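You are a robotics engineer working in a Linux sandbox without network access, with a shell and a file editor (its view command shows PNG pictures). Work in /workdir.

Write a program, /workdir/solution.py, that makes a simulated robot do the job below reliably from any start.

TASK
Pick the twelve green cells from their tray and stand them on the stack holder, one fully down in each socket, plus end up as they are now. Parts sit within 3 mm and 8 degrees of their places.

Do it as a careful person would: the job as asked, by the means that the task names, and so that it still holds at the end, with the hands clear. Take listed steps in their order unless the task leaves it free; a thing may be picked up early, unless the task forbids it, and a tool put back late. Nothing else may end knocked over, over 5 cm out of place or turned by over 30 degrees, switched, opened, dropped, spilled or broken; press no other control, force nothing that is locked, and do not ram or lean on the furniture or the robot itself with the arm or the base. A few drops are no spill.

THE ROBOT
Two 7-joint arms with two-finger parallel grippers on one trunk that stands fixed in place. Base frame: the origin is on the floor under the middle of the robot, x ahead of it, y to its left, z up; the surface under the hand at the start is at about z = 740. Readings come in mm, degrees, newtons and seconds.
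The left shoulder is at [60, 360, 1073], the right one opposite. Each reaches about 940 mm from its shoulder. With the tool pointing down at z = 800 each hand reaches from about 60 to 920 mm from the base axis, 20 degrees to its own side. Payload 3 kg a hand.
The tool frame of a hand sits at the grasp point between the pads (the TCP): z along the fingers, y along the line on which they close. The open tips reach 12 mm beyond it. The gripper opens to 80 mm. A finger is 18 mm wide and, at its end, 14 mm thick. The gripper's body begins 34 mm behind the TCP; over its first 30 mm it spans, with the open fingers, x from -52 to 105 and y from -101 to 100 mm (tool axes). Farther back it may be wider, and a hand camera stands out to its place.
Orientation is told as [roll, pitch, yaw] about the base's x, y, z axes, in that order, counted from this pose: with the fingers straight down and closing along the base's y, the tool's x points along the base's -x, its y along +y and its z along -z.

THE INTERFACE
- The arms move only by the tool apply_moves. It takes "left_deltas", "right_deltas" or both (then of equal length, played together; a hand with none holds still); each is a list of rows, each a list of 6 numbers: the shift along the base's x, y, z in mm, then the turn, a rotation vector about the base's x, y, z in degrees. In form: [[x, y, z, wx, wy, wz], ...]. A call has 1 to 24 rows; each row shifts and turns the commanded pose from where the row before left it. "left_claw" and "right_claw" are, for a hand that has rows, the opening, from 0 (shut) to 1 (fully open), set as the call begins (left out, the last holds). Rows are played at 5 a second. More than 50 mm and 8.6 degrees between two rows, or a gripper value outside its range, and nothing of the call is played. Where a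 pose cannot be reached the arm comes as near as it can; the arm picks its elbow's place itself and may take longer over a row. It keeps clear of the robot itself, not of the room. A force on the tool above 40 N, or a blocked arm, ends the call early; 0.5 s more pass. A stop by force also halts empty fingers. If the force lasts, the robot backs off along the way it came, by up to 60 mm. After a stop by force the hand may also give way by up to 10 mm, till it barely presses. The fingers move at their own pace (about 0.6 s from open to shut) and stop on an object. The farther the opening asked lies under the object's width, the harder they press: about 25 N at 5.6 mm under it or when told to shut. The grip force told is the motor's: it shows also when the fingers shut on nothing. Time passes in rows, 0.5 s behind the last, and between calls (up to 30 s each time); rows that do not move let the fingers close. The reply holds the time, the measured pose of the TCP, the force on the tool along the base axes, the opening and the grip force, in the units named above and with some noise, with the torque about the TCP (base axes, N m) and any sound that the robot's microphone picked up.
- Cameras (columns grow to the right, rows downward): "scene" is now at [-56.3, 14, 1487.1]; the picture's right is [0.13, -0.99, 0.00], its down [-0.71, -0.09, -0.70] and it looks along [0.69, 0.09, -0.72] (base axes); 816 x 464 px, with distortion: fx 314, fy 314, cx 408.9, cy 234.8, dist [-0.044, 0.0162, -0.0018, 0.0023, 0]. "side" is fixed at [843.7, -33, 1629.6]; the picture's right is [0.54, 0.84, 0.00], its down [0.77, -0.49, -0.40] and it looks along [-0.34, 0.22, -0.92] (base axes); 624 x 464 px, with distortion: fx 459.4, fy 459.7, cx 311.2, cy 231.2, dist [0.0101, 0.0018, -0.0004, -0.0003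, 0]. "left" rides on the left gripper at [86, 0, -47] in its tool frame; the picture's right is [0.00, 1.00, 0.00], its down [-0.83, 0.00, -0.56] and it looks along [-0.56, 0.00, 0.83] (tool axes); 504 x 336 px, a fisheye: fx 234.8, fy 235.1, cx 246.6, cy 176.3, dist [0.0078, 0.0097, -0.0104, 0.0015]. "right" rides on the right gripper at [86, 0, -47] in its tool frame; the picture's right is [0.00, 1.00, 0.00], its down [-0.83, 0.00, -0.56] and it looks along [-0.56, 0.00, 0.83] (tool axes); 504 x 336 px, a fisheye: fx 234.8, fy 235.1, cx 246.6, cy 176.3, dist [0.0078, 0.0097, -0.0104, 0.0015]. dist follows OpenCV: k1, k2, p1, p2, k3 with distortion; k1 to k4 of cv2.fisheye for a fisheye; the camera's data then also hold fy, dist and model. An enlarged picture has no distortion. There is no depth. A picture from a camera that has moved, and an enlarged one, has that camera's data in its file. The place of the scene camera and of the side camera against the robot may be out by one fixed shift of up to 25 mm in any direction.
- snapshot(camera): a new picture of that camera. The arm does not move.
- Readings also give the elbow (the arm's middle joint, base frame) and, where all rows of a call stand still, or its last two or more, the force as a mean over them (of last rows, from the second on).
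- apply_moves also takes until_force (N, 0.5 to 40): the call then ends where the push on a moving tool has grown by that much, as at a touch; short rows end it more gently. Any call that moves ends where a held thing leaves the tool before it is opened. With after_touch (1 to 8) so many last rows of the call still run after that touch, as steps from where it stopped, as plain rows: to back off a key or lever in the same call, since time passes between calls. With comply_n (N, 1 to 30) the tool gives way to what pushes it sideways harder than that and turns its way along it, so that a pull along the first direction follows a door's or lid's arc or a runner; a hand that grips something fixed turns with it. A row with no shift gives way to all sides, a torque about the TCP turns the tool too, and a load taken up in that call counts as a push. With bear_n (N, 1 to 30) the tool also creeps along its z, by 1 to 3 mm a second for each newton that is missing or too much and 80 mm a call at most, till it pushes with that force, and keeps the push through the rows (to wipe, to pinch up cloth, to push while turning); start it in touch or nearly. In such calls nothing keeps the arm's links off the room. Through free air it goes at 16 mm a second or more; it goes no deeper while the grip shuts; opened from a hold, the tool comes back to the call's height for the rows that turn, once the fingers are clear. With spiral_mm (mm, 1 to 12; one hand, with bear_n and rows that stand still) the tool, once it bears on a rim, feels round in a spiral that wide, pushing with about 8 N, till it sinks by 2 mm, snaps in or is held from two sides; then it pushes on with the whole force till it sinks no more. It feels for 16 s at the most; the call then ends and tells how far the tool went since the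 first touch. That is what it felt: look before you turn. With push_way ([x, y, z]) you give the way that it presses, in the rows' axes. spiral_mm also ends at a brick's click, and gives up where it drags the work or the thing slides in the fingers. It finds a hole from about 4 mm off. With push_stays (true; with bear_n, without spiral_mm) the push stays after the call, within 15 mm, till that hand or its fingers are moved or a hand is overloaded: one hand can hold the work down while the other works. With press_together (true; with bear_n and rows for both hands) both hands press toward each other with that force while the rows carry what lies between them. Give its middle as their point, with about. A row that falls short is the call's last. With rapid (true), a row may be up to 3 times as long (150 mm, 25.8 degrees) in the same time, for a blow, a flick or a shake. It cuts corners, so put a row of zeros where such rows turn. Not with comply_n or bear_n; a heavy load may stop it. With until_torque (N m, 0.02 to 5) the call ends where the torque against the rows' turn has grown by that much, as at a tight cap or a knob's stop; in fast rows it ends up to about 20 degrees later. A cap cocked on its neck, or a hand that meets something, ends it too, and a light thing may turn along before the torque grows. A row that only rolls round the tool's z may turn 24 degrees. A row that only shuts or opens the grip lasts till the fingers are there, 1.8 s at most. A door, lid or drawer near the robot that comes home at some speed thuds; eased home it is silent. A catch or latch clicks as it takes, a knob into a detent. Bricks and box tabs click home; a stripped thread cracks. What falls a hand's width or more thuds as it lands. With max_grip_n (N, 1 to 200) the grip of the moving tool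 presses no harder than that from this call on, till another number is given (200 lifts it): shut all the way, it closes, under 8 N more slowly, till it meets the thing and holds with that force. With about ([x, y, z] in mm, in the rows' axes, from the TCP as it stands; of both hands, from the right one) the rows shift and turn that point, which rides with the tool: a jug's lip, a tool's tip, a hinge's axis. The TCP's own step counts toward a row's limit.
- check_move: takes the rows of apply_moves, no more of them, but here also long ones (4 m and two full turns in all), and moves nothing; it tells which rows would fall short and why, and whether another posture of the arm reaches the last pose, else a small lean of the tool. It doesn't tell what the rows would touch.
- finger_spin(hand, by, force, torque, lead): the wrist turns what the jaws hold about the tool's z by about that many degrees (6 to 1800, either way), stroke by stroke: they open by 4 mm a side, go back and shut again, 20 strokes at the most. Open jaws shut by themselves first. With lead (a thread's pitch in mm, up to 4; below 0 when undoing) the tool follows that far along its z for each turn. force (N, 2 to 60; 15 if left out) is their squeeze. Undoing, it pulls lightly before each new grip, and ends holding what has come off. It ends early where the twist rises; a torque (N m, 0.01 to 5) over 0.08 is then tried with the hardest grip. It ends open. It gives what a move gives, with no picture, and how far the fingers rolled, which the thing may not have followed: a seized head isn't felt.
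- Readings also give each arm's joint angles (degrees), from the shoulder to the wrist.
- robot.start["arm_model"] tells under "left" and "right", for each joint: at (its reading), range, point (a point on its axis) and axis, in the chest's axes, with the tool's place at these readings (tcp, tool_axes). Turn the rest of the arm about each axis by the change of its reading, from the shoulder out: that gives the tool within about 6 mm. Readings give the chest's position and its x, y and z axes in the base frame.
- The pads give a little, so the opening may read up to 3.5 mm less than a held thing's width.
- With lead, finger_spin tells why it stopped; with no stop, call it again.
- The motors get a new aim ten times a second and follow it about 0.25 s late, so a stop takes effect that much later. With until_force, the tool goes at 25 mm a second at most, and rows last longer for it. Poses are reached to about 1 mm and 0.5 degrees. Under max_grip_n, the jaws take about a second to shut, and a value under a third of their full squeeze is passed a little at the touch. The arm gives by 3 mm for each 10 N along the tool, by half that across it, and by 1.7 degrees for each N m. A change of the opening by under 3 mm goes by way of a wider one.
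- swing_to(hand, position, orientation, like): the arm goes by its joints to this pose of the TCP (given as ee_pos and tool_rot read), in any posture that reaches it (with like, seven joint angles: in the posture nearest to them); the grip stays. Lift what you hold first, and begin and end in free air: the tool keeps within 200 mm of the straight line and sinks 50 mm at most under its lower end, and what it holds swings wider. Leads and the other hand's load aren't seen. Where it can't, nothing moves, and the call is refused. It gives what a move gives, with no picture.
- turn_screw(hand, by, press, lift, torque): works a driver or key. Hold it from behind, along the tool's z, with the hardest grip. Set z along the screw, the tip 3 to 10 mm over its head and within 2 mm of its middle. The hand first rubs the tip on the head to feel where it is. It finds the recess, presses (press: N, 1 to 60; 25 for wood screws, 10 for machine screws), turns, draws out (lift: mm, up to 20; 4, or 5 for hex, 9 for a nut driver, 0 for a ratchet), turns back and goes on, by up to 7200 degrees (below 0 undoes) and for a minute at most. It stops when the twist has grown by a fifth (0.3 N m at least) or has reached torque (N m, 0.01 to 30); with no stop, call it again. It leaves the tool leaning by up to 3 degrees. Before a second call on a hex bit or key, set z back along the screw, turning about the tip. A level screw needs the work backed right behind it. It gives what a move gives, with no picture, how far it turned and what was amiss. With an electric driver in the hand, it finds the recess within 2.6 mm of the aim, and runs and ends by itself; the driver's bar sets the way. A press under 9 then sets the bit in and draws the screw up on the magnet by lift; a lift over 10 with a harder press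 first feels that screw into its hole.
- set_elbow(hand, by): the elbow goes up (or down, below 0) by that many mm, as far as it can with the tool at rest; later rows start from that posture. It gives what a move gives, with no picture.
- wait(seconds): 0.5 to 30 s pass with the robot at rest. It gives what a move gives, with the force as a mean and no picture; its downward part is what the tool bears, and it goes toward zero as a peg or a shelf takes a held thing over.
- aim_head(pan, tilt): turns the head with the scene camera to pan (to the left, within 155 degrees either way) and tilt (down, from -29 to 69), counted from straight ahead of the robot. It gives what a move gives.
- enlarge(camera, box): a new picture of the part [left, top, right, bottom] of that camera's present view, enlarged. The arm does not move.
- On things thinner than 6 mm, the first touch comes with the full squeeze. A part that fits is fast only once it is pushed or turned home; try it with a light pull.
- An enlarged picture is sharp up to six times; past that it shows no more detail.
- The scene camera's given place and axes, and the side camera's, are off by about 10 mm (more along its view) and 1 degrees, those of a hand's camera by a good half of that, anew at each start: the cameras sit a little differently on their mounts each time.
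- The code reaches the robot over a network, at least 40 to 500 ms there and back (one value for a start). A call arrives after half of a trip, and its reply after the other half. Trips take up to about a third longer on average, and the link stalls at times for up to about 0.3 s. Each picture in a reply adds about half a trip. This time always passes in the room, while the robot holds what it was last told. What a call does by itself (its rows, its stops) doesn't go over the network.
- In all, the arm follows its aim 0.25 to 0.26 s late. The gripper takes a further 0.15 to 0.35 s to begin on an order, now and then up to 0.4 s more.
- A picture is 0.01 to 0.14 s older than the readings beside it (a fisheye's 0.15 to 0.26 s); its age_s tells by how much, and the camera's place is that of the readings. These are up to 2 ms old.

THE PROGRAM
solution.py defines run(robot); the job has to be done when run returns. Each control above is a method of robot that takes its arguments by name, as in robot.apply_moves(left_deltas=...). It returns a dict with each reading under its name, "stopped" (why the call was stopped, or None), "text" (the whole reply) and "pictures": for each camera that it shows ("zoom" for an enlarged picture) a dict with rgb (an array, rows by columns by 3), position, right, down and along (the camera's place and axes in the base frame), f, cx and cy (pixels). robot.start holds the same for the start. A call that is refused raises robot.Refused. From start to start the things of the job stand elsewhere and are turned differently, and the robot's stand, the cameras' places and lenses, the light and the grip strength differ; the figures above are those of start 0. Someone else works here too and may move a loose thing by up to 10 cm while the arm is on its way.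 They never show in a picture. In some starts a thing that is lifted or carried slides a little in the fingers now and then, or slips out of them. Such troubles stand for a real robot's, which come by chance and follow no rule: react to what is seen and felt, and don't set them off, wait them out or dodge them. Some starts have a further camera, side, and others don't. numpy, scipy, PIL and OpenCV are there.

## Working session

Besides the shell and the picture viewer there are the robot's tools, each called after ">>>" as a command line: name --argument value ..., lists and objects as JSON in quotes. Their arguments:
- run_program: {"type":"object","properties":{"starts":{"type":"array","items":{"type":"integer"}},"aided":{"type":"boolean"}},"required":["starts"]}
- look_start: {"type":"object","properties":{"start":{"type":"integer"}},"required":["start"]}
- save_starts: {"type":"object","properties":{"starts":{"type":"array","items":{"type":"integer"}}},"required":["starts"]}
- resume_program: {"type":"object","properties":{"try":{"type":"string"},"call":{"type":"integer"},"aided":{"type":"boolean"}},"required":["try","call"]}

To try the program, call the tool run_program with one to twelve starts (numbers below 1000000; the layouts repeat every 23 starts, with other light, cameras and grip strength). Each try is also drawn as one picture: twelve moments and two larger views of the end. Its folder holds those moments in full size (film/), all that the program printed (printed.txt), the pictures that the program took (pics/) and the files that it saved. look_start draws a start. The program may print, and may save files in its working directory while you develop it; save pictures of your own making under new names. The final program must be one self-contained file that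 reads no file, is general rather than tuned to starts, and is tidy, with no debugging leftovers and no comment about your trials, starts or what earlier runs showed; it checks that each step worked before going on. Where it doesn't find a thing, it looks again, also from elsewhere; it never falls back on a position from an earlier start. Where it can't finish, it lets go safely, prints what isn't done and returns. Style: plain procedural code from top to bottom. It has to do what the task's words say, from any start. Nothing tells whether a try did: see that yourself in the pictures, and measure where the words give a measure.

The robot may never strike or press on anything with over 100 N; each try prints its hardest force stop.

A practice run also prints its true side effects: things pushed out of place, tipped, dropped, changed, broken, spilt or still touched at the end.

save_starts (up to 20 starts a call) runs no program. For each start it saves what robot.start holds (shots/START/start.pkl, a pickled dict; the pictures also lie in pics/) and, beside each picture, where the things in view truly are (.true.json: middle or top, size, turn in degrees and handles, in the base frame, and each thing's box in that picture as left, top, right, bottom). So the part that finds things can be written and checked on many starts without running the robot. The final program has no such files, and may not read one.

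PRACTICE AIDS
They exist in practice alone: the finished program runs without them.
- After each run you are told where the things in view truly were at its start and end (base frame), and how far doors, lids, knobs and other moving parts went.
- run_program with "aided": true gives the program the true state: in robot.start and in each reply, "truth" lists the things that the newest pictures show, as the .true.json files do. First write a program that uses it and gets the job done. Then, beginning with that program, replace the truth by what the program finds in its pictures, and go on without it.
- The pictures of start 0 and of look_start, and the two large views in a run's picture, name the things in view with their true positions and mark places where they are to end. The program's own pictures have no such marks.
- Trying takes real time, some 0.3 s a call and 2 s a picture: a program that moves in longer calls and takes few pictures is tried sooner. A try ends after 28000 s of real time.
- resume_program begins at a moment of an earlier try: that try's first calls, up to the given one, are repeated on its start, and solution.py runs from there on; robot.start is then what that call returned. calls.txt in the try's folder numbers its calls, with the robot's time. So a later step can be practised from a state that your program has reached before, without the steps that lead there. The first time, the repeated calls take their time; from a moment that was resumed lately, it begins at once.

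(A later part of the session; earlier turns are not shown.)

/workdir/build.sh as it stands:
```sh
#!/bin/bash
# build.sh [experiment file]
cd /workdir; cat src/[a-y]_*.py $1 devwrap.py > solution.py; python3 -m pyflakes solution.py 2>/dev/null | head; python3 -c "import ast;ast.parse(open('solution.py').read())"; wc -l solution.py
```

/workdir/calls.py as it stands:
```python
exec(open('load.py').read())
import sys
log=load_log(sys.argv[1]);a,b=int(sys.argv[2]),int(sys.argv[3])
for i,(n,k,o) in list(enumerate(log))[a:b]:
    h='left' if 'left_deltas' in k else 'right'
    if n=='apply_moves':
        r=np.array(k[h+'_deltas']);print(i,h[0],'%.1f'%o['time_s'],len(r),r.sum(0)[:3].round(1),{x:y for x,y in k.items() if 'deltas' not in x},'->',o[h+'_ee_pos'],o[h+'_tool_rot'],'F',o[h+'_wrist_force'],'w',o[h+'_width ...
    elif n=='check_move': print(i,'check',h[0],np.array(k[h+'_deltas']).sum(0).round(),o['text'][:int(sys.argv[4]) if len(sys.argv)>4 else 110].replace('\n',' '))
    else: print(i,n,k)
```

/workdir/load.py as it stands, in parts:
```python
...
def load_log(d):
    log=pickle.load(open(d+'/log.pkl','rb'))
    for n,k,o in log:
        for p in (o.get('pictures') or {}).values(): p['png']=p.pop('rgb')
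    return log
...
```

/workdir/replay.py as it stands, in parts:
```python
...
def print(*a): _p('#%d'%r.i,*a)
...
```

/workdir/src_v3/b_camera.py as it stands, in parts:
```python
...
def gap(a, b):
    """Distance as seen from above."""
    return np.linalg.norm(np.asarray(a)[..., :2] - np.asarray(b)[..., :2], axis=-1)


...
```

```bash
cd /workdir && awk -F'[# ]' '$2>=205 && $2<=262' runs/020_start80/dev.txt | cut -c1-170; python3 calls.py runs/020_start80 240 258 140; grep socket runs/020_start80/dev.txt runs/020_start75/dev.txt -h | cut -c1-110
```

```text
#207 held [0.3 0.  3.4] change [-0.2  0.3 -0. ] [ 0.1 -0.4  0. ] 0.94
#211   socket straight [-0.3  0.1 -4.6  0.1 -0.2  0.1] deepest -3.9 True
#215 seated 7 t 366.6
#222 take right insert [685.6 105.4 804.9] fit [-0.4  1.   0.6] 0.97 [ 0.  0. -3.] 0.0
#227 held [-0.7 -0.   3.9] change [-0.   0.4  2.4] [0.5 0.2 0. ] 0.9
#232   socket 2.5 [ 1.  -0.7 -6.7 -0.2 -0.1  0.1] deepest -6.8 True
#235 seated 8 t 402.6
#242 take right insert [601.7 120.  804.9] fit [-0.4 -0.4  0.9] 0.94 [0. 0. 2.] 0.0
#246 held [-0.7 -0.   4.2] change [-0.4  0.3  0.5] [0.2 0.2 0. ] 0.91
#253    [call 253 apply_moves stopped: stopped in row 3 (right hand): it sank and bears again, or is held from two sides; the commanded pose is now the measured one]
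#253   socket spiral [  4.   -0.6 -13.7   0.    1.5   0. ] deepest -5.2 True
#257 seated 9 t 452.4
240 r 408.3 3 [0.1 0.6 0. ] {'right_claw': 0.425} -> [599.9, 120.8, 889.1] [0.1, 0.2, 1.3] F [0.0, 0.3, 0.2] w 33.9 
241 r 411.3 3 [  0.    0.  -52.7] {'until_force': 4.0} -> [601.4, 120.1, 836.4] [0.1, 0.2, 1.3] F [-0.8, 0.2, 0.2] w 33.9 
242 enlarge {'camera': 'right', 'box': [186, 140, 301, 255]}
243 r 413.6 3 [ -0.4  -0.4 -27.1] {'until_force': 4.0} -> [600.6, 119.7, 809.9] [0.1, 0.2, 1.3] F [-0.1, 0.3, -0.2] w 33.9 
244 r 415.6 4 [0. 0. 0.] {'right_claw': 0.0} -> [600.6, 119.7, 810.0] [0.1, 0.2, 1.3] F [0.6, 0.3, 0.4] w 17.4 
245 r 419.6 17 [ 107.5 -414.9   94.8] {} -> [708.3, -294.1, 903.6] [0.0, 0.4, -0.3] F [0.7, 0.7, -0.5] w 17.5 
246 enlarge {'camera': 'right', 'box': [169, 154, 318, 302]}
247 r 423.4 4 [ -3.9  -0.3 -62.3] {'until_force': 4.0} -> [703.7, -293.3, 841.5] [0.0, 0.4, -0.3] F [-0.9, -0.4, -0.2] w 17.5 
248 r 424.6 3 [ 1.2 -2.2  1. ] {'until_force': 4.0} -> [705.4, -296.2, 842.3] [0.5, 0.3, -0.3] F [-0.2, 0.3, 0.0] w 17.5 
249 r 425.7 2 [-0.5  0.7  0.2] {'until_force': 4.0} -> [705.6, -296.1, 843.4] [0.0, 0.4, -0.3] F [0.2, -0.5, -1.4] w 17.5 
250 r 427.3 7 [ 0.   0.  -8.2] {'until_force': 3.0} -> [705.5, -295.9, 840.0] [0.0, 0.4, -0.3] F [-0.3, 0.0, -0.4] w 17.5 stopped in row 4 (right hand): the force on the tool changed by as much as was asked; the 
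251 r 430.4 12 [-0.  0.  0.] {'bear_n': 2} -> [705.1, -296.1, 839.9] [0.0, 0.4, -0.3] F [-0.6, 0.8, 0.4] w 17.5 
252 r 434.7 18 [ 0. -0.  0.] {'bear_n': 2} -> [705.1, -296.7, 839.7] [0.0, 0.3, -0.3] F [1.3, 0.3, 0.2] w 17.4 
253 r 447.3 3 [0. 0. 0.] {'bear_n': 3, 'spiral_mm': 4} -> [708.9, -296.1, 825.8] [0.2, 1.9, -0.2] F [0.5, 0.6, 1.3] w 17.2 stopped in row 3 (right hand): it sank and bears again, or is held from two sides; the com
254 r 448.6 3 [0.  0.  8.5] {} -> [708.9, -296.0, 833.6] [0.1, 2.0, -0.2] F [0.2, -0.1, -0.8] w 17.2 
255 r 450.5 4 [0. 0. 0.] {'right_claw': 0.3125} -> [708.8, -296.0, 833.6] [0.1, 2.0, -0.2] F [0.1, 0.1, 0.4] w 25.5 
256 r 452.4 6 [-14.6  26.8  49.2] {} -> [694.5, -269.1, 884.2] [-0.1, 0.2, -0.2] F [0.3, 0.1, -0.2] w 25.5 
257 enlarge {'camera': 'right', 'box': [160, 80, 333, 253]}
#95   socket 1.5 [-0.1 -0.  -7.6 -0.2  0.1  0. ] deepest -5.1 True
#114   socket straight [ 0.3  1.  -3.8 -0.1  0.  -0.1] deepest -4.0 True
#133   socket 1.5 [-0.4  0.3 -5.8 -0.4 -0.4  0.1] deepest -5.0 True
#153   socket 1.5 [-0.1 -0.1 -4.8 -0.4 -0.2  0.1] deepest -4.0 True
#173   socket straight [-0.8  0.9 -3.8 -0.2 -0.2  0.1] deepest -5.0 True
#192   socket 1.5 [ 0.   0.1 -5.6 -0.2  0.2 -0.1] deepest -4.7 True
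#211   socket straight [-0.3  0.1 -4.6  0.1 -0.2  0.1] deepest -3.9 True
#232   socket 2.5 [ 1.  -0.7 -6.7 -0.2 -0.1  0.1] deepest -6.8 True
#253   socket spiral [  4.   -0.6 -13.7   0.    1.5   0. ] deepest -5.2 True
#294   socket 1.5 [-0.1 -0.6 -5.   0.5  0.2  0. ] deepest -4.2 True
#336   socket 1.5 [-0.2 -0.5 -4.2  0.3 -0.4  0.1] deepest -5.7 True
#377   socket 1.5 [ 0.3 -0.6 -4.5  0.  -0.1  0.3] deepest -5.0 True
#97   socket straight [-0.  -0.  -4.2  0.3  0.3  0. ] deepest -4.5 True
#116   socket 2.5 [ 0.4 -1.7 -4.6  0.2  0.2  0. ] deepest -4.5 True
#136   socket 1.5 [ 0.1  0.1 -3.7  0.2 -0.3  0. ] deepest -4.9 True
#154   socket 1.5 [ 0.8 -0.7 -4.4  0.2  0.3 -0.1] deepest -4.5 True
#170   socket straight [-0.2 -0.3 -5.   0.  -0.   0.2] deepest -4.7 True
#189   socket 2.5 [ 0.2 -0.3 -5.4 -0.3  0.1  0.2] deepest -5.1 True
#209   socket 2.5 [ 1.5  0.6 -3.8 -0.3 -0.  -0.2] deepest -3.3 True
#229   socket straight [-0.2  0.6 -5.1  0.1  0.2  0.4] deepest -5.0 True
#249   socket 1.5 [ 0.3  0.4 -3.5 -0.  -0.1 -0.3] deepest -4.4 True
#268   socket 1.5 [ 0.5  0.7 -4.5 -0.1  0.   0.4] deepest -5.8 True
#305   socket 1.5 [ 0.  -0.3 -4.4 -0.3  0.1  0.2] deepest -4.4 True
#345   socket 1.5 [ 0.1 -1.1 -3.9  0.2 -0.3  0. ] deepest -4.3 True
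```

```bash
cd /workdir && ./build.sh
```

```text
1380 solution.py
```

>>> run_program --starts '[72,81,82,83,84,86,87,88,89,90,91,92]' --aided true

```text
start 72: the program ran to its end; ended at 974 s after 582 calls; force stops 0; side effects: none; picture: runs/021_start72/film.png
truly, at the start (base frame, mm): battery cell middle [454.0, -28.0, 772.0], turned 82.0 degrees; battery cell middle [507.0, -29.0, 772.0], turned -148.0 degrees; battery cell middle [759.0, 178.0, 772.0], turned 51.0 degrees; battery cell middle [892.0, -68.0, 772.0], turned -17.0 degrees; battery cell middle [562.0, 171.0, 772.0], turned -123.0 degrees; battery cell middle [495.0, 59.0, 772.0], turned -91.0 degrees; battery cell middle [598.0, -227.0, 772.0], turned 28.0 degrees; battery cell middle [810.0, 88.0, 772.0], turned 129.0 degrees; battery cell middle [531.0, -185.0, 772.0], turned 104.0 degrees; battery cell middle [590.0, -184.0, 772.0], turned 125.0 degrees; battery cell middle [480.0, -122.0, 772.0], turned -89.0 degrees; battery cell middle [637.0, -134.0, 772.0], turned 50.0 degrees; suction cup middle [718.0, -520.0, 830.0], turned -90.0 degrees; suction cup middle [718.0, -541.0, 830.0], turned -90.0 degrees; retaining plate middle [718.0, -579.0, 838.0], turned -90.0 degrees; suction cup middle [718.0, -419.0, 770.0], turned -90.0 degrees
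truly, at the end (base frame, mm): battery cell middle [706.0, -224.0, 788.0], turned 98.0 degrees; battery cell middle [688.0, -193.0, 788.0], turned -150.0 degrees; battery cell middle [688.0, -213.0, 788.0], turned -86.0 degrees; battery cell middle [706.0, -183.0, 788.0], turned -16.0 degrees; battery cell middle [706.0, -204.0, 788.0], turned -119.0 degrees; battery cell middle [706.0, -244.0, 788.0], turned -94.0 degrees; battery cell middle [670.0, -245.0, 788.0], turned 74.0 degrees; battery cell middle [688.0, -255.0, 788.0], turned 102.0 degrees; battery cell middle [670.0, -183.0, 788.0], turned 100.0 degrees; battery cell middle [670.0, -204.0, 788.0], turned 129.0 degrees; battery cell middle [688.0, -234.0, 788.0], turned 31.0 degrees; battery cell middle [670.0, -224.0, 788.0], turned 49.0 degrees; retaining plate middle [718.0, -579.0, 838.0], turned -90.0 degrees; suction cup middle [718.0, -541.0, 830.0], turned -90.0 degrees; suction cup middle [718.0, -520.0, 830.0], turned -90.0 degrees; suction cup middle [718.0, -419.0, 770.0], turned -90.0 degrees
calls 583 real s 1049 cpu 58

start 81: the program ran to its end; ended at 564 s after 354 calls; force stops 0; side effects: none; picture: runs/021_start81/film.png
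truly, at the start (base frame, mm): battery cell middle [489.0, 110.0, 772.0], turned 122.0 degrees; battery cell middle [818.0, 93.0, 772.0], turned -29.0 degrees; battery cell middle [674.0, 280.0, 772.0], turned -154.0 degrees; battery cell middle [509.0, 6.0, 772.0], turned 23.0 degrees; battery cell middle [810.0, -68.0, 772.0], turned -177.0 degrees; battery cell middle [537.0, -97.0, 772.0], turned 150.0 degrees; battery cell middle [569.0, 116.0, 772.0], turned -58.0 degrees; battery cell middle [532.0, -38.0, 772.0], turned -168.0 degrees; battery cell middle [558.0, 185.0, 772.0], turned -87.0 degrees; battery cell middle [468.0, 152.0, 772.0], turned -56.0 degrees; battery cell middle [815.0, 234.0, 772.0], turned -74.0 degrees; battery cell middle [739.0, 255.0, 772.0], turned -173.0 degrees; suction cup middle [718.0, -319.0, 770.0], turned -90.0 degrees; suction cup middle [718.0, -420.0, 830.0], turned -90.0 degrees; suction cup middle [718.0, -441.0, 830.0], turned -90.0 degrees; cell tray middle [688.0, 91.0, 752.0], turned -90.0 degrees
truly, at the end (base frame, mm): battery cell middle [688.0, -114.0, 788.0], turned 145.0 degrees; battery cell middle [670.0, -124.0, 788.0], turned 166.0 degrees; battery cell middle [706.0, -103.0, 788.0], turned -164.0 degrees; battery cell middle [670.0, -82.0, 788.0], turned 24.0 degrees; battery cell middle [706.0, -83.0, 788.0], turned 12.0 degrees; battery cell middle [670.0, -144.0, 788.0], turned 152.0 degrees; battery cell middle [688.0, -134.0, 788.0], turned -60.0 degrees; battery cell middle [670.0, -103.0, 788.0], turned -152.0 degrees; battery cell middle [688.0, -93.0, 788.0], turned -86.0 degrees; battery cell middle [706.0, -144.0, 788.0], turned -57.0 degrees; battery cell middle [706.0, -124.0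, 788.0], turned -127.0 degrees; battery cell middle [688.0, -155.0, 788.0], turned -152.0 degrees; suction cup middle [718.0, -537.0, 830.0], turned -90.0 degrees; torn suction cup middle [718.0, -517.0, 830.0], turned -90.0 degrees; retaining plate middle [718.0, -479.0, 838.0], turned -90.0 degrees; suction cup middle [718.0, -441.0, 830.0], turned -90.0 degrees
calls 355 real s 682 cpu 29

start 82: the program ran to its end; ended at 671 s after 393 calls; force stops 0; side effects: none; picture: runs/021_start82/film.png
truly, at the start (base frame, mm): battery cell middle [894.0, -201.0, 772.0], turned -173.0 degrees; battery cell middle [595.0, -122.0, 772.0], turned -24.0 degrees; battery cell middle [556.0, 30.0, 772.0], turned -63.0 degrees; battery cell middle [614.0, -200.0, 772.0], turned 168.0 degrees; battery cell middle [678.0, 182.0, 772.0], turned -122.0 degrees; battery cell middle [892.0, -40.0, 772.0], turned 145.0 degrees; battery cell middle [827.0, -154.0, 772.0], turned 122.0 degrees; battery cell middle [636.0, -160.0, 772.0], turned 27.0 degrees; battery cell middle [667.0, 130.0, 772.0], turned 71.0 degrees; battery cell middle [645.0, 12.0, 772.0], turned -9.0 degrees; battery cell middle [610.0, 141.0, 772.0], turned -33.0 degrees; battery cell middle [541.0, 99.0, 772.0], turned 104.0 degrees; cell tray middle [738.0, -9.0, 752.0], turned -90.0 degrees; suction cup middle [768.0, -520.0, 830.0], turned -90.0 degrees; suction cup middle [768.0, -541.0, 830.0], turned -90.0 degrees; suction cup middle [768.0, -419.0, 770.0], turned -90.0 degrees
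truly, at the end (base frame, mm): battery cell middle [756.0, -203.0, 788.0], turned 174.0 degrees; battery cell middle [720.0, -204.0, 788.0], turned -96.0 degrees; battery cell middle [738.0, -255.0, 788.0], turned -64.0 degrees; battery cell middle [720.0, -224.0, 788.0], turned 174.0 degrees; battery cell middle [738.0, -234.0, 788.0], turned -132.0 degrees; battery cell middle [756.0, -183.0, 788.0], turned 136.0 degrees; battery cell middle [756.0, -224.0, 788.0], turned -42.0 degrees; battery cell middle [720.0, -245.0, 788.0], turned 7.0 degrees; battery cell middle [738.0, -214.0, 788.0], turned 72.0 degrees; battery cell middle [720.0, -183.0, 788.0], turned -11.0 degrees; battery cell middle [756.0, -245.0, 788.0], turned -26.0 degrees; battery cell middle [738.0, -193.0, 788.0], turned 101.0 degrees; retaining plate middle [768.0, -579.0, 838.0], turned -90.0 degrees; suction cup middle [768.0, -541.0, 830.0], turned -90.0 degrees; suction cup middle [768.0, -520.0, 830.0], turned -90.0 degrees; torn suction cup middle [768.0, -617.0, 830.0], turned -90.0 degrees
calls 394 real s 769 cpu 37

start 83: the program ran to its end; ended at 629 s after 361 calls; force stops 0; side effects: none; picture: runs/021_start83/film.png
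truly, at the start (base frame, mm): battery cell middle [457.0, 56.0, 772.0], turned 153.0 degrees; battery cell middle [518.0, -150.0, 772.0], turned 110.0 degrees; battery cell middle [597.0, -135.0, 772.0], turned -64.0 degrees; battery cell middle [573.0, 284.0, 772.0], turned -47.0 degrees; battery cell middle [517.0, -64.0, 772.0], turned -17.0 degrees; battery cell middle [886.0, -27.0, 772.0], turned 83.0 degrees; battery cell middle [539.0, 120.0, 772.0], turned 72.0 degrees; battery cell middle [724.0, 233.0, 772.0], turned -163.0 degrees; battery cell middle [770.0, 37.0, 772.0], turned 131.0 degrees; battery cell middle [480.0, -21.0, 772.0], turned -172.0 degrees; battery cell middle [566.0, 49.0, 772.0], turned 7.0 degrees; battery cell middle [514.0, 71.0, 772.0], turned 97.0 degrees; cell tray middle [688.0, 91.0, 752.0], turned -90.0 degrees; suction cup middle [718.0, -319.0, 770.0], turned -90.0 degrees; suction cup middle [718.0, -420.0, 830.0], turned -90.0 degrees; suction cup middle [718.0, -441.0, 830.0], turned -90.0 degrees
truly, at the end (base frame, mm): battery cell middle [706.0, -144.0, 788.0], turned 157.0 degrees; battery cell middle [670.0, -103.0, 788.0], turned 105.0 degrees; battery cell middle [670.0, -144.0, 788.0], turned -66.0 degrees; battery cell middle [706.0, -103.0, 788.0], turned -56.0 degrees; battery cell middle [670.0, -83.0, 788.0], turned -21.0 degrees; battery cell middle [706.0, -83.0, 788.0], turned 91.0 degrees; battery cell middle [688.0, -93.0, 788.0], turned 67.0 degrees; battery cell middle [706.0, -124.0, 788.0], turned -130.0 degrees; battery cell middle [670.0, -124.0, 788.0], turned 156.0 degrees; battery cell middle [688.0, -134.0, 788.0], turned -170.0 degrees; battery cell middle [688.0, -155.0, 788.0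], turned 8.0 degrees; battery cell middle [688.0, -113.0, 788.0], turned 95.0 degrees; suction cup middle [718.0, -537.0, 830.0], turned -90.0 degrees; torn suction cup middle [718.0, -517.0, 830.0], turned -90.0 degrees; retaining plate middle [718.0, -479.0, 838.0], turned -90.0 degrees; suction cup middle [718.0, -441.0, 830.0], turned -90.0 degrees
calls 362 real s 700 cpu 26

start 84: the program ran to its end; ended at 764 s after 417 calls; force stops 0; side effects: none; picture: runs/021_start84/film.png
truly, at the start (base frame, mm): battery cell middle [539.0, 31.0, 772.0], turned 142.0 degrees; battery cell middle [505.0, -26.0, 772.0], turned 106.0 degrees; battery cell middle [830.0, 0.0, 772.0], turned 117.0 degrees; battery cell middle [816.0, -173.0, 772.0], turned 25.0 degrees; battery cell middle [515.0, -101.0, 772.0], turned 163.0 degrees; battery cell middle [582.0, -217.0, 772.0], turned -157.0 degrees; battery cell middle [501.0, -192.0, 772.0], turned 130.0 degrees; battery cell middle [603.0, 93.0, 772.0], turned -138.0 degrees; battery cell middle [875.0, -187.0, 772.0], turned -75.0 degrees; battery cell middle [704.0, -75.0, 776.0], turned -27.0 degrees; battery cell middle [665.0, 113.0, 772.0], turned -88.0 degrees; battery cell middle [580.0, -152.0, 772.0], turned 84.0 degrees; suction cup middle [718.0, -570.0, 830.0], turned -90.0 degrees; suction cup middle [718.0, -469.0, 770.0], turned -90.0 degrees; suction cup middle [718.0, -591.0, 830.0], turned -90.0 degrees; retaining plate middle [718.0, -629.0, 838.0], turned -90.0 degrees
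truly, at the end (base frame, mm): battery cell middle [688.0, -243.0, 788.0], turned 141.0 degrees; battery cell middle [688.0, -264.0, 788.0], turned 109.0 degrees; battery cell middle [706.0, -233.0, 788.0], turned -158.0 degrees; battery cell middle [670.0, -253.0, 788.0], turned 20.0 degrees; battery cell middle [688.0, -284.0, 788.0], turned 165.0 degrees; battery cell middle [670.0, -294.0, 788.0], turned -153.0 degrees; battery cell middle [670.0, -233.0, 788.0], turned 129.0 degrees; battery cell middle [706.0, -294.0, 788.0], turned -138.0 degrees; battery cell middle [706.0, -253.0, 788.0], turned 104.0 degrees; battery cell middle [688.0, -305.0, 788.0], turned 175.0 degrees; battery cell middle [706.0, -274.0, 788.0], turned -92.0 degrees; battery cell middle [670.0, -274.0, 788.0], turned 81.0 degrees; suction cup middle [718.0, -570.0, 830.0], turned -90.0 degrees; suction cup middle [718.0, -591.0, 830.0], turned -90.0 degrees; retaining plate middle [718.0, -629.0, 838.0], turned -90.0 degrees; torn suction cup middle [718.0, -667.0, 830.0], turned -90.0 degrees
calls 418 real s 791 cpu 37

start 86: the program ran to its end; ended at 671 s after 414 calls; force stops 0; side effects: none; picture: runs/021_start86/film.png
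truly, at the start (base frame, mm): battery cell middle [684.0, 297.0, 772.0], turned 125.0 degrees; battery cell middle [606.0, 197.0, 772.0], turned -124.0 degrees; battery cell middle [506.0, 28.0, 772.0], turned 145.0 degrees; battery cell middle [798.0, 147.0, 772.0], turned 173.0 degrees; battery cell middle [470.0, 146.0, 772.0], turned 13.0 degrees; battery cell middle [841.0, 103.0, 772.0], turned -89.0 degrees; battery cell middle [798.0, -58.0, 772.0], turned -6.0 degrees; battery cell middle [608.0, 316.0, 772.0], turned 28.0 degrees; battery cell middle [852.0, 309.0, 772.0], turned -130.0 degrees; battery cell middle [567.0, -3.0, 772.0], turned -118.0 degrees; battery cell middle [563.0, 300.0, 772.0], turned 38.0 degrees; battery cell middle [544.0, 86.0, 772.0], turned 138.0 degrees; cell tray middle [688.0, 141.0, 752.0], turned -90.0 degrees; suction cup middle [718.0, -269.0, 770.0], turned -90.0 degrees; suction cup middle [718.0, -370.0, 830.0], turned -90.0 degrees; suction cup middle [718.0, -391.0, 830.0], turned -90.0 degrees
truly, at the end (base frame, mm): battery cell middle [706.0, -94.0, 788.0], turned 115.0 degrees; battery cell middle [688.0, -84.0, 788.0], turned -117.0 degrees; battery cell middle [670.0, -33.0, 788.0], turned 144.0 degrees; battery cell middle [688.0, -63.0, 788.0], turned 170.0 degrees; battery cell middle [688.0, -43.0, 788.0], turned 7.0 degrees; battery cell middle [669.0, -53.0, 789.0], turned 111.0 degrees; battery cell middle [706.0, -33.0, 788.0], turned 137.0 degrees; battery cell middle [706.0, -74.0, 788.0], turned 14.0 degrees; battery cell middle [670.0, -94.0, 788.0], turned 58.0 degrees; battery cell middle [670.0, -74.0, 788.0], turned -113.0 degrees; battery cell middle [706.0, -54.0, 788.0], turned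 33.0 degrees; battery cell middle [688.0, -105.0, 788.0], turned 136.0 degrees; suction cup middle [718.0, -487.0, 830.0], turned -90.0 degrees; torn suction cup middle [718.0, -467.0, 830.0], turned -90.0 degrees; retaining plate middle [718.0, -429.0, 838.0], turned -90.0 degrees; suction cup middle [718.0, -391.0, 830.0], turned -90.0 degrees
calls 415 real s 764 cpu 32

start 87: the program ran to its end; ended at 767 s after 428 calls; force stops 0; side effects: none; picture: runs/021_start87/film.png
truly, at the start (base frame, mm): battery cell middle [793.0, -102.0, 772.0], turned -119.0 degrees; battery cell middle [558.0, -12.0, 772.0], turned -22.0 degrees; battery cell middle [696.0, 295.0, 772.0], turned 146.0 degrees; battery cell middle [847.0, 219.0, 772.0], turned -3.0 degrees; battery cell middle [467.0, 219.0, 772.0], turned 63.0 degrees; battery cell middle [811.0, 158.0, 772.0], turned 178.0 degrees; battery cell middle [553.0, 237.0, 772.0], turned 55.0 degrees; battery cell middle [882.0, 146.0, 772.0], turned 101.0 degrees; battery cell middle [500.0, 152.0, 772.0], turned -25.0 degrees; battery cell middle [562.0, 92.0, 772.0], turned -76.0 degrees; battery cell middle [830.0, 104.0, 772.0], turned -72.0 degrees; battery cell middle [689.0, 25.0, 772.0], turned -134.0 degrees; suction cup middle [718.0, -370.0, 830.0], turned -90.0 degrees; suction cup middle [718.0, -391.0, 830.0], turned -90.0 degrees; suction cup middle [718.0, -269.0, 770.0], turned -90.0 degrees; retaining plate middle [718.0, -429.0, 838.0], turned -90.0 degrees
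truly, at the end (base frame, mm): battery cell middle [670.0, -74.0, 788.0], turned -119.0 degrees; battery cell middle [670.0, -33.0, 788.0], turned -26.0 degrees; battery cell middle [706.0, -33.0, 788.0], turned 146.0 degrees; battery cell middle [688.0, -43.0, 788.0], turned -25.0 degrees; battery cell middle [706.0, -53.0, 788.0], turned -98.0 degrees; battery cell middle [670.0, -53.0, 788.0], turned -163.0 degrees; battery cell middle [706.0, -74.0, 788.0], turned 54.0 degrees; battery cell middle [688.0, -105.0, 788.0], turned 133.0 degrees; battery cell middle [706.0, -94.0, 788.0], turned -24.0 degrees; battery cell middle [688.0, -63.0, 788.0], turned -78.0 degrees; battery cell middle [688.0, -84.0, 788.0], turned 1.0 degrees; battery cell middle [670.0, -94.0, 788.0], turned -136.0 degrees; suction cup middle [718.0, -487.0, 830.0], turned -90.0 degrees; torn suction cup middle [718.0, -467.0, 830.0], turned -90.0 degrees; retaining plate middle [718.0, -429.0, 838.0], turned -90.0 degrees; suction cup middle [718.0, -391.0, 830.0], turned -90.0 degrees
calls 429 real s 837 cpu 40

start 88: the program ran to its end; ended at 605 s after 298 calls; force stops 0; side effects: none; picture: runs/021_start88/film.png
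truly, at the start (base frame, mm): battery cell middle [526.0, -111.0, 772.0], turned -141.0 degrees; battery cell middle [509.0, -252.0, 772.0], turned 27.0 degrees; battery cell middle [829.0, -24.0, 772.0], turned -34.0 degrees; battery cell middle [522.0, -153.0, 772.0], turned -101.0 degrees; battery cell middle [814.0, -223.0, 772.0], turned -5.0 degrees; battery cell middle [455.0, -187.0, 772.0], turned 75.0 degrees; battery cell middle [512.0, -21.0, 772.0], turned 142.0 degrees; battery cell middle [775.0, -138.0, 772.0], turned 10.0 degrees; battery cell middle [632.0, 97.0, 772.0], turned -96.0 degrees; battery cell middle [562.0, -320.0, 772.0], turned 56.0 degrees; battery cell middle [700.0, 121.0, 772.0], turned 106.0 degrees; battery cell middle [569.0, -185.0, 772.0], turned -132.0 degrees; cell tray middle [688.0, -59.0, 752.0], turned -90.0 degrees; suction cup middle [718.0, -469.0, 770.0], turned -90.0 degrees; suction cup middle [718.0, -570.0, 830.0], turned -90.0 degrees; retaining plate middle [718.0, -629.0, 838.0], turned -90.0 degrees
truly, at the end (base frame, mm): battery cell middle [688.0, -264.0, 788.0], turned -139.0 degrees; battery cell middle [688.0, -305.0, 788.0], turned 25.0 degrees; battery cell middle [706.0, -233.0, 788.0], turned -84.0 degrees; battery cell middle [688.0, -285.0, 788.0], turned -146.0 degrees; battery cell middle [670.0, -295.0, 788.0], turned -5.0 degrees; battery cell middle [688.0, -243.0, 788.0], turned 71.0 degrees; battery cell middle [706.0, -294.0, 788.0], turned 146.0 degrees; battery cell middle [670.0, -233.0, 788.0], turned 13.0 degrees; battery cell middle [706.0, -274.0, 788.0], turned -95.0 degrees; battery cell middle [670.0, -274.0, 788.0], turned 51.0 degrees; battery cell middle [706.0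, -254.0, 788.0], turned 102.0 degrees; battery cell middle [670.0, -254.0, 788.0], turned -131.0 degrees; suction cup middle [718.0, -570.0, 830.0], turned -90.0 degrees; suction cup middle [718.0, -591.0, 830.0], turned -90.0 degrees; retaining plate middle [718.0, -629.0, 838.0], turned -90.0 degrees; torn suction cup middle [718.0, -667.0, 830.0], turned -90.0 degrees
calls 299 real s 628 cpu 26

start 89: the program ran to its end; ended at 706 s after 401 calls; force stops 0; side effects: none; picture: runs/021_start89/film.png
truly, at the start (base frame, mm): battery cell middle [885.0, -128.0, 772.0], turned -123.0 degrees; battery cell middle [453.0, -21.0, 772.0], turned -94.0 degrees; battery cell middle [565.0, 78.0, 772.0], turned 68.0 degrees; battery cell middle [771.0, 150.0, 772.0], turned 57.0 degrees; battery cell middle [542.0, -167.0, 772.0], turned 161.0 degrees; battery cell middle [553.0, -205.0, 772.0], turned 3.0 degrees; battery cell middle [543.0, 131.0, 772.0], turned 88.0 degrees; battery cell middle [597.0, 140.0, 772.0], turned -82.0 degrees; battery cell middle [736.0, 71.0, 776.0], turned -153.0 degrees; battery cell middle [606.0, -185.0, 772.0], turned 93.0 degrees; battery cell middle [808.0, -84.0, 772.0], turned -169.0 degrees; battery cell middle [781.0, -130.0, 772.0], turned -174.0 degrees; suction cup middle [718.0, -520.0, 830.0], turned -90.0 degrees; suction cup middle [718.0, -419.0, 770.0], turned -90.0 degrees; suction cup middle [718.0, -541.0, 830.0], turned -90.0 degrees; retaining plate middle [718.0, -579.0, 838.0], turned -90.0 degrees
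truly, at the end (base frame, mm): battery cell middle [706.0, -183.0, 788.0], turned -118.0 degrees; battery cell middle [688.0, -214.0, 788.0], turned -95.0 degrees; battery cell middle [688.0, -193.0, 788.0], turned 68.0 degrees; battery cell middle [688.0, -255.0, 788.0], turned 76.0 degrees; battery cell middle [670.0, -183.0, 788.0], turned 159.0 degrees; battery cell middle [670.0, -224.0, 788.0], turned 46.0 degrees; battery cell middle [706.0, -224.0, 788.0], turned 98.0 degrees; battery cell middle [706.0, -245.0, 788.0], turned -85.0 degrees; battery cell middle [688.0, -235.0, 788.0], turned -117.0 degrees; battery cell middle [670.0, -204.0, 788.0], turned 151.0 degrees; battery cell middle [706.0, -204.0, 788.0], turned 11.0 degrees; battery cell middle [670.0, -245.0, 788.0], turned 178.0 degrees; retaining plate middle [718.0, -579.0, 838.0], turned -90.0 degrees; suction cup middle [718.0, -541.0, 830.0], turned -90.0 degrees; suction cup middle [718.0, -520.0, 830.0], turned -90.0 degrees; torn suction cup middle [718.0, -617.0, 830.0], turned -90.0 degrees
calls 402 real s 770 cpu 31

start 90: the program ran to its end; ended at 700 s after 425 calls; force stops 0; side effects: none; picture: runs/021_start90/film.png
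truly, at the start (base frame, mm): battery cell middle [708.0, 208.0, 772.0], turned 109.0 degrees; battery cell middle [552.0, 89.0, 772.0], turned 1.0 degrees; battery cell middle [556.0, -61.0, 772.0], turned 124.0 degrees; battery cell middle [797.0, -187.0, 772.0], turned 92.0 degrees; battery cell middle [860.0, -19.0, 772.0], turned -92.0 degrees; battery cell middle [531.0, -223.0, 772.0], turned 60.0 degrees; battery cell middle [887.0, -126.0, 772.0], turned -139.0 degrees; battery cell middle [685.0, 158.0, 772.0], turned 48.0 degrees; battery cell middle [501.0, -65.0, 772.0], turned 69.0 degrees; battery cell middle [583.0, -19.0, 772.0], turned -27.0 degrees; battery cell middle [872.0, 60.0, 772.0], turned 21.0 degrees; battery cell middle [625.0, 134.0, 772.0], turned 165.0 degrees; cell tray middle [688.0, -9.0, 752.0], turned -90.0 degrees; suction cup middle [718.0, -419.0, 770.0], turned -90.0 degrees; suction cup middle [718.0, -520.0, 830.0], turned -90.0 degrees; suction cup middle [718.0, -541.0, 830.0], turned -90.0 degrees
truly, at the end (base frame, mm): battery cell middle [706.0, -244.0, 788.0], turned 99.0 degrees; battery cell middle [688.0, -214.0, 788.0], turned -8.0 degrees; battery cell middle [670.0, -203.0, 788.0], turned 113.0 degrees; battery cell middle [670.0, -244.0, 788.0], turned 90.0 degrees; battery cell middle [706.0, -183.0, 788.0], turned -140.0 degrees; battery cell middle [670.0, -224.0, 788.0], turned 65.0 degrees; battery cell middle [706.0, -203.0, 788.0], turned -135.0 degrees; battery cell middle [706.0, -224.0, 788.0], turned 22.0 degrees; battery cell middle [688.0, -255.0, 788.0], turned 65.0 degrees; battery cell middle [670.0, -183.0, 788.0], turned -29.0 degrees; battery cell middle [688.0, -234.0, 788.0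], turned 153.0 degrees; battery cell middle [688.0, -193.0, 788.0], turned 165.0 degrees; retaining plate middle [718.0, -579.0, 838.0], turned -90.0 degrees; suction cup middle [718.0, -541.0, 830.0], turned -90.0 degrees; suction cup middle [718.0, -520.0, 830.0], turned -90.0 degrees; torn suction cup middle [718.0, -617.0, 830.0], turned -90.0 degrees
calls 426 real s 791 cpu 38

start 91: the program ran to its end; ended at 624 s after 343 calls; force stops 0; side effects: none; picture: runs/021_start91/film.png
truly, at the start (base frame, mm): battery cell middle [654.0, 107.0, 772.0], turned 41.0 degrees; battery cell middle [502.0, 23.0, 772.0], turned -59.0 degrees; battery cell middle [456.0, -217.0, 772.0], turned -124.0 degrees; battery cell middle [742.0, -125.0, 772.0], turned 11.0 degrees; battery cell middle [785.0, 176.0, 772.0], turned -108.0 degrees; battery cell middle [581.0, 139.0, 772.0], turned 131.0 degrees; battery cell middle [874.0, -16.0, 772.0], turned 86.0 degrees; battery cell middle [559.0, -37.0, 772.0], turned -48.0 degrees; battery cell middle [576.0, -217.0, 772.0], turned 135.0 degrees; battery cell middle [869.0, 21.0, 772.0], turned -22.0 degrees; battery cell middle [549.0, -112.0, 772.0], turned 120.0 degrees; battery cell middle [504.0, -37.0, 772.0], turned -48.0 degrees; suction cup middle [718.0, -419.0, 770.0], turned -90.0 degrees; suction cup middle [718.0, -520.0, 830.0], turned -90.0 degrees; cell tray middle [688.0, -9.0, 752.0], turned -90.0 degrees; suction cup middle [718.0, -541.0, 830.0], turned -90.0 degrees
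truly, at the end (base frame, mm): battery cell middle [688.0, -193.0, 788.0], turned 44.0 degrees; battery cell middle [688.0, -213.0, 788.0], turned -60.0 degrees; battery cell middle [688.0, -255.0, 788.0], turned -122.0 degrees; battery cell middle [670.0, -244.0, 788.0], turned 9.0 degrees; battery cell middle [706.0, -203.0, 788.0], turned -109.0 degrees; battery cell middle [706.0, -224.0, 788.0], turned 124.0 degrees; battery cell middle [706.0, -183.0, 788.0], turned 83.0 degrees; battery cell middle [670.0, -183.0, 788.0], turned -51.0 degrees; battery cell middle [670.0, -224.0, 788.0], turned 139.0 degrees; battery cell middle [706.0, -245.0, 788.0], turned -33.0 degrees; battery cell middle [670.0, -203.0, 788.0], turned 123.0 degrees; battery cell middle [688.0, -234.0, 788.0], turned -44.0 degrees; retaining plate middle [718.0, -579.0, 838.0], turned -90.0 degrees; suction cup middle [718.0, -541.0, 830.0], turned -90.0 degrees; suction cup middle [718.0, -520.0, 830.0], turned -90.0 degrees; torn suction cup middle [718.0, -617.0, 830.0], turned -90.0 degrees
calls 344 real s 661 cpu 25

start 92: the program ran to its end; ended at 661 s after 405 calls; force stops 0; side effects: none; picture: runs/021_start92/film.png
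truly, at the start (base frame, mm): battery cell middle [514.0, 320.0, 772.0], turned -100.0 degrees; battery cell middle [863.0, 185.0, 772.0], turned -160.0 degrees; battery cell middle [719.0, 308.0, 772.0], turned -44.0 degrees; battery cell middle [722.0, 343.0, 772.0], turned 77.0 degrees; battery cell middle [536.0, 129.0, 772.0], turned 111.0 degrees; battery cell middle [449.0, 160.0, 772.0], turned -19.0 degrees; battery cell middle [789.0, 41.0, 772.0], turned -140.0 degrees; battery cell middle [431.0, 105.0, 772.0], turned -47.0 degrees; battery cell middle [550.0, -13.0, 772.0], turned 119.0 degrees; battery cell middle [919.0, 150.0, 772.0], turned 111.0 degrees; battery cell middle [498.0, 209.0, 772.0], turned -67.0 degrees; battery cell middle [597.0, 38.0, 772.0], turned -97.0 degrees; cell tray middle [688.0, 191.0, 752.0], turned -90.0 degrees; suction cup middle [718.0, -219.0, 770.0], turned -90.0 degrees; suction cup middle [718.0, -320.0, 830.0], turned -90.0 degrees; suction cup middle [718.0, -341.0, 830.0], turned -90.0 degrees
truly, at the end (base frame, mm): battery cell middle [706.0, 17.0, 788.0], turned 66.0 degrees; battery cell middle [670.0, -4.0, 788.0], turned 32.0 degrees; battery cell middle [706.0, -3.0, 788.0], turned -50.0 degrees; battery cell middle [688.0, -13.0, 788.0], turned 48.0 degrees; battery cell middle [688.0, -34.0, 788.0], turned 115.0 degrees; battery cell middle [706.0, -24.0, 788.0], turned -22.0 degrees; battery cell middle [688.0, -55.0, 788.0], turned 72.0 degrees; battery cell middle [688.0, 7.0, 788.0], turned -48.0 degrees; battery cell middle [670.0, -24.0, 788.0], turned 123.0 degrees; battery cell middle [670.0, 17.0, 788.0], turned 170.0 degrees; battery cell middle [706.0, -44.0, 788.0], turned -69.0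 degrees; battery cell middle [670.0, -45.0, 788.0], turned -94.0 degrees; suction cup middle [718.0, -437.0, 830.0], turned -90.0 degrees; torn suction cup middle [718.0, -417.0, 830.0], turned -90.0 degrees; retaining plate middle [718.0, -379.0, 838.0], turned -90.0 degrees; scrap tray middle [718.0, -569.0, 757.0], turned -90.0 degrees
calls 406 real s 765 cpu 30
```

```bash
cd /workdir && python3 rep.py 021 9 | cut -c1-140; cat > t27.py <<'E'
import sys
exec(open('load.py').read())
log=load_log(sys.argv[1]);P=np.array(eval(sys.argv[2]));last=None
for i,(n,k,o) in enumerate(log):
    for t in o.get('truth') or []:
        if t['name']=='battery cell' and gap(t['centre'],P)<6:
            s=(t['centre'],t['tilt'],t['yaw'])
            if s!=last: print(i,n,s)
            last=s
E
python3 t27.py runs/021_start86 "[670,-53]"
```

```text
== 021_start72 {'put': 3, 'straight': 10, 't': '968.9', 'n': 12, '1.5': 2}
#60 put stand [540. 20. 773.3] [ 0. 11. 10.] off by [ 0.8 -0.1 21.8]
#64 held [ 2.2 0.4 -11.4] change [-2.6 0.2 11.1] [-5.7 -0.2 -0.8] 0.51
#67 put stand [500. 120. 773.3] [ 0. 11. 61.] off by [-1.4 0.3 21.5]
#71 held [ 2.2 0.4 -11.4] change [-4.7 0.3 9.9] [-8.4 -0.2 -1. ] 0.49
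#74 put stand [420. 40. 773.3] [ 0. 11. 48.] off by [ 0.8 2.4 21.2]
#79 held [ 2.2 0.4 -11.4] change [-4.1 -0.1 9.8] [-7.7 -1. -1. ] 0.65
#82 put stand [ 420. -160. 773.3] [ -1. 3. -190.] off by [ 1.7 -1.8 11.5]
#86 held [-1.9 0.3 -1.6] change [-0.4 0.2 11.3] [7.3 0.2 0.9] 0.96
#132 unwound right [ -5. -20. 5. 145. 2. 55. -2.] [ 480.1 -359.7 1040.7 -0.1 -0.1 0.1] None
== 021_start81 {'put': 5, 'straight': 12, 't': '558.3', 'n': 12}

== 021_start82 {'straight': 10, 't': '666.2', 'n': 12, '1.5': 2, 'put': 3}
#55 put stand [600. 80. 771.4] [ 0. -0. 13.] off by [-0.1 0.7 -2. ]
#103 not done None 0.0 [ 721. -200. 904. 0. -0. 0.]
#107 seated 2 t 191.0
#116 study [ 645. -133.7 749.4] [-0.97 -0.25 0.01] 0.99 [array([0.27, 0.18, 0.58]), array([ 0.07, 0.03, -0. ], dtype=float32)]
#120 take right stand [ 613.5 -141.8 749.9] fit [ 0. -0. -0.1] 0.95 [ 0. -17. 14.] 0.0
#131 put stand [ 580. -240. 771.4] [ 1. 73. 99.] off by [0.7 0.7 0.4]
#349 [call 349 apply_moves stopped: row 9 (right hand): the held thing left the tool; ]
#349 not done row 9 (right hand): the held thing left the tool;  0.1 [765. -77. 907. -0. 43. 202.]
== 021_start83 {'put': 4, 'straight': 7, 't': '622.8', 'n': 12, '2.5': 2, '1.5': 3}

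== 021_start84 {'straight': 6, 't': '758.9', 'n': 12, '1.5': 5, '2.5': 1, 'put': 1}
#102 take right insert [707. -75.2 804.8] fit [-4.1 0.1 4.1] 0.76 [0. 0. 4.] 0.0
#105 [call 105 apply_moves stopped: row 8 (right hand): the held thing left the tool; ]
#105 not done row 8 (right hand): the held thing left the tool;  0.2 [ 687. -159. 903. 0. -1. 2.]
#109 seated 3 t 197.8
#118 study [753.8 -33.4 773.3] [ 0.2 0.98 -0. ] 0.93 [array([0.34, 0.34, 0.36], dtype=float32), array([-0.01, -0.02, -0.01])]
#122 take right lay [760.3 -1.5 773.3] fit [-0.1 0. -0.2] 0.96 [ 0. 0. -11.] 0.6
#132 put lay [ 520. -400. 748.8] [-0. 0. 40.] off by [ 1.5 0.5 -0.1]
#143 study [ 524.6 -406.1 749.7] [-0.64 0.77 0. ] 0.97 [array([0.45, 0.34, 0.47]), array([-0.01, -0.01, 0. ], dtype=float32)]
#147 take right stand [ 503.8 -381.2 749.7] fit [ 0.3 0.1 -0.8] 0.88 [ 0. -17. -50.] 0.0
== 021_start86 {'put': 7, 'straight': 9, 't': '665.1', 'n': 12, '2.5': 1, '1.5': 2}

== 021_start87 {'put': 4, '1.5': 2, 't': '760.6', 'n': 12, 'straight': 10}
#93 put stand [500. -20. 772.5] [ 1. 21. -176.] off by [-0.3 0.1 3.3]
#331 [call 331 apply_moves stopped: row 7 (right hand): the held thing left the tool; ]
#331 not done row 7 (right hand): the held thing left the tool;  0.1 [493. 189. 905. 0. -0. 4.]
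#335 seated 10 t 583.6
#345 study [479.9 168.1 748.7] [-0.21 0.98 -0.05] 0.92 [array([-0., -0., 0.]), array([0.21, 0.28, 0.25], dtype=float32)]
#349 take left lay [486.8 136.3 750.2] fit [ 0.1 -0.2 -0. ] 0.8 [ 0. 0. -78.] 0.8
#356 held [-14.6 -0. 5.4] change [0.1 0.6 0.5] [-0.1 0.1 2.6] 0.92
#359 put lay [480. 140. 749.] [ 0. 0. -163.] off by [-0.1 -0.1 0.3]
#371 study [479.7 144.5 749.7] [-0.96 -0.29 0.01] 0.98 [array([0.43, 0.16, 0.4 ]), array([-0.02, 0.01, -0.01], dtype=float32)]
== 021_start88 {'put': 2, 'straight': 9, 't': '598.9', 'n': 12, '1.5': 3}

== 021_start89 {'put': 5, 'straight': 7, 't': '700.7', 'n': 12, '1.5': 5, '2.5': 1}
#50 take left stand [737.1 69.4 805.4] fit [-2.8 2.1 4.7] 0.73 [ 0. 0. -23.] 0.0
#99 [call 99 apply_moves stopped: row 7 (right hand): the held thing left the tool; ]
#99 not done row 7 (right hand): the held thing left the tool;  0.1 [ 669. -245. 834. -0. -0. 0.]
#110 take right insert [ 674. -252.3 805.4] fit [-0.9 1.6 5. ] 0.6 [ 0. 0. -60.] 0.5
#114 held [-0.1 0. 5.1] change [ 2.8 -0.1 -3.3] [ 1. -0.2 0. ] 0.81
#119 held [ 2.7 -0.1 1.7] change [ 3.8 0. -7.1] [-0.7 0. -0. ] 0.99
#124 not done None 33.3 [ 567. -280. 905. -0. 0. -3.]
#126 seated 0 t 240.8
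#312 held [-0.1 0. 3.5] change [ 0. -0. 2.9] [-0.1 0. 0. ] 0.97
== 021_start90 {'put': 5, 'straight': 12, 't': '695.4', 'n': 12}
#198 [call 198 apply_moves stopped: row 8 (right hand): the held thing left the tool; ]
#198 not done row 8 (right hand): the held thing left the tool;  0.1 [564. -45. 906. -0. -0. -0.]
#202 seated 5 t 333.5
#212 study [523.1 -22.5 748.8] [ 0.12 -0.99 0. ] 1.0 [array([0.33, 0.31, 0.28], dtype=float32), array([-0. , -0. , -0.03])]
#216 take left lay [527. -54.8 749. ] fit [ 0.1 -0. -0.2] 1.0 [ 0. 0. -83.] 0.8
#221 [call 221 apply_moves stopped: row 7 (left hand): the held thing left the tool; ]
#221 not done row 7 (left hand): the held thing left the tool;  0.1 [521. -41. 904. -0. 0. -87.]
#233 study [519.5 -91.6 748.8] [-0.2 0.98 -0.01] 0.9 [array([-0.01, 0.01, -0.01]), array([0.27, 0.27, 0.29], dtype=float32)]
#237 take right stand [ 526.1 -123.4 749.2] fit [-0.1 -0.1 0.1] 0.98 [ 0. -17. 102.] 0.0
== 021_start91 {'put': 3, '2.5': 2, 't': '618.9', 'n': 12, '1.5': 5, 'straight': 5}

== 021_start92 {'put': 6, '1.5': 9, 't': '655.4', 'n': 12, 'straight': 3}

208 apply_moves ([670.0, -51.0, 806.0], 0, 111.0)
209 apply_moves ([670.0, -54.0, 804.0], 1, 111.0)
210 apply_moves ([670.0, -54.0, 805.0], 0, 111.0)
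211 apply_moves ([670.0, -54.0, 796.0], 0, 111.0)
212 apply_moves ([670.0, -54.0, 788.0], 0, 111.0)
288 apply_moves ([669.0, -53.0, 788.0], 0, 111.0)
289 apply_moves ([669.0, -53.0, 789.0], 0, 111.0)
```

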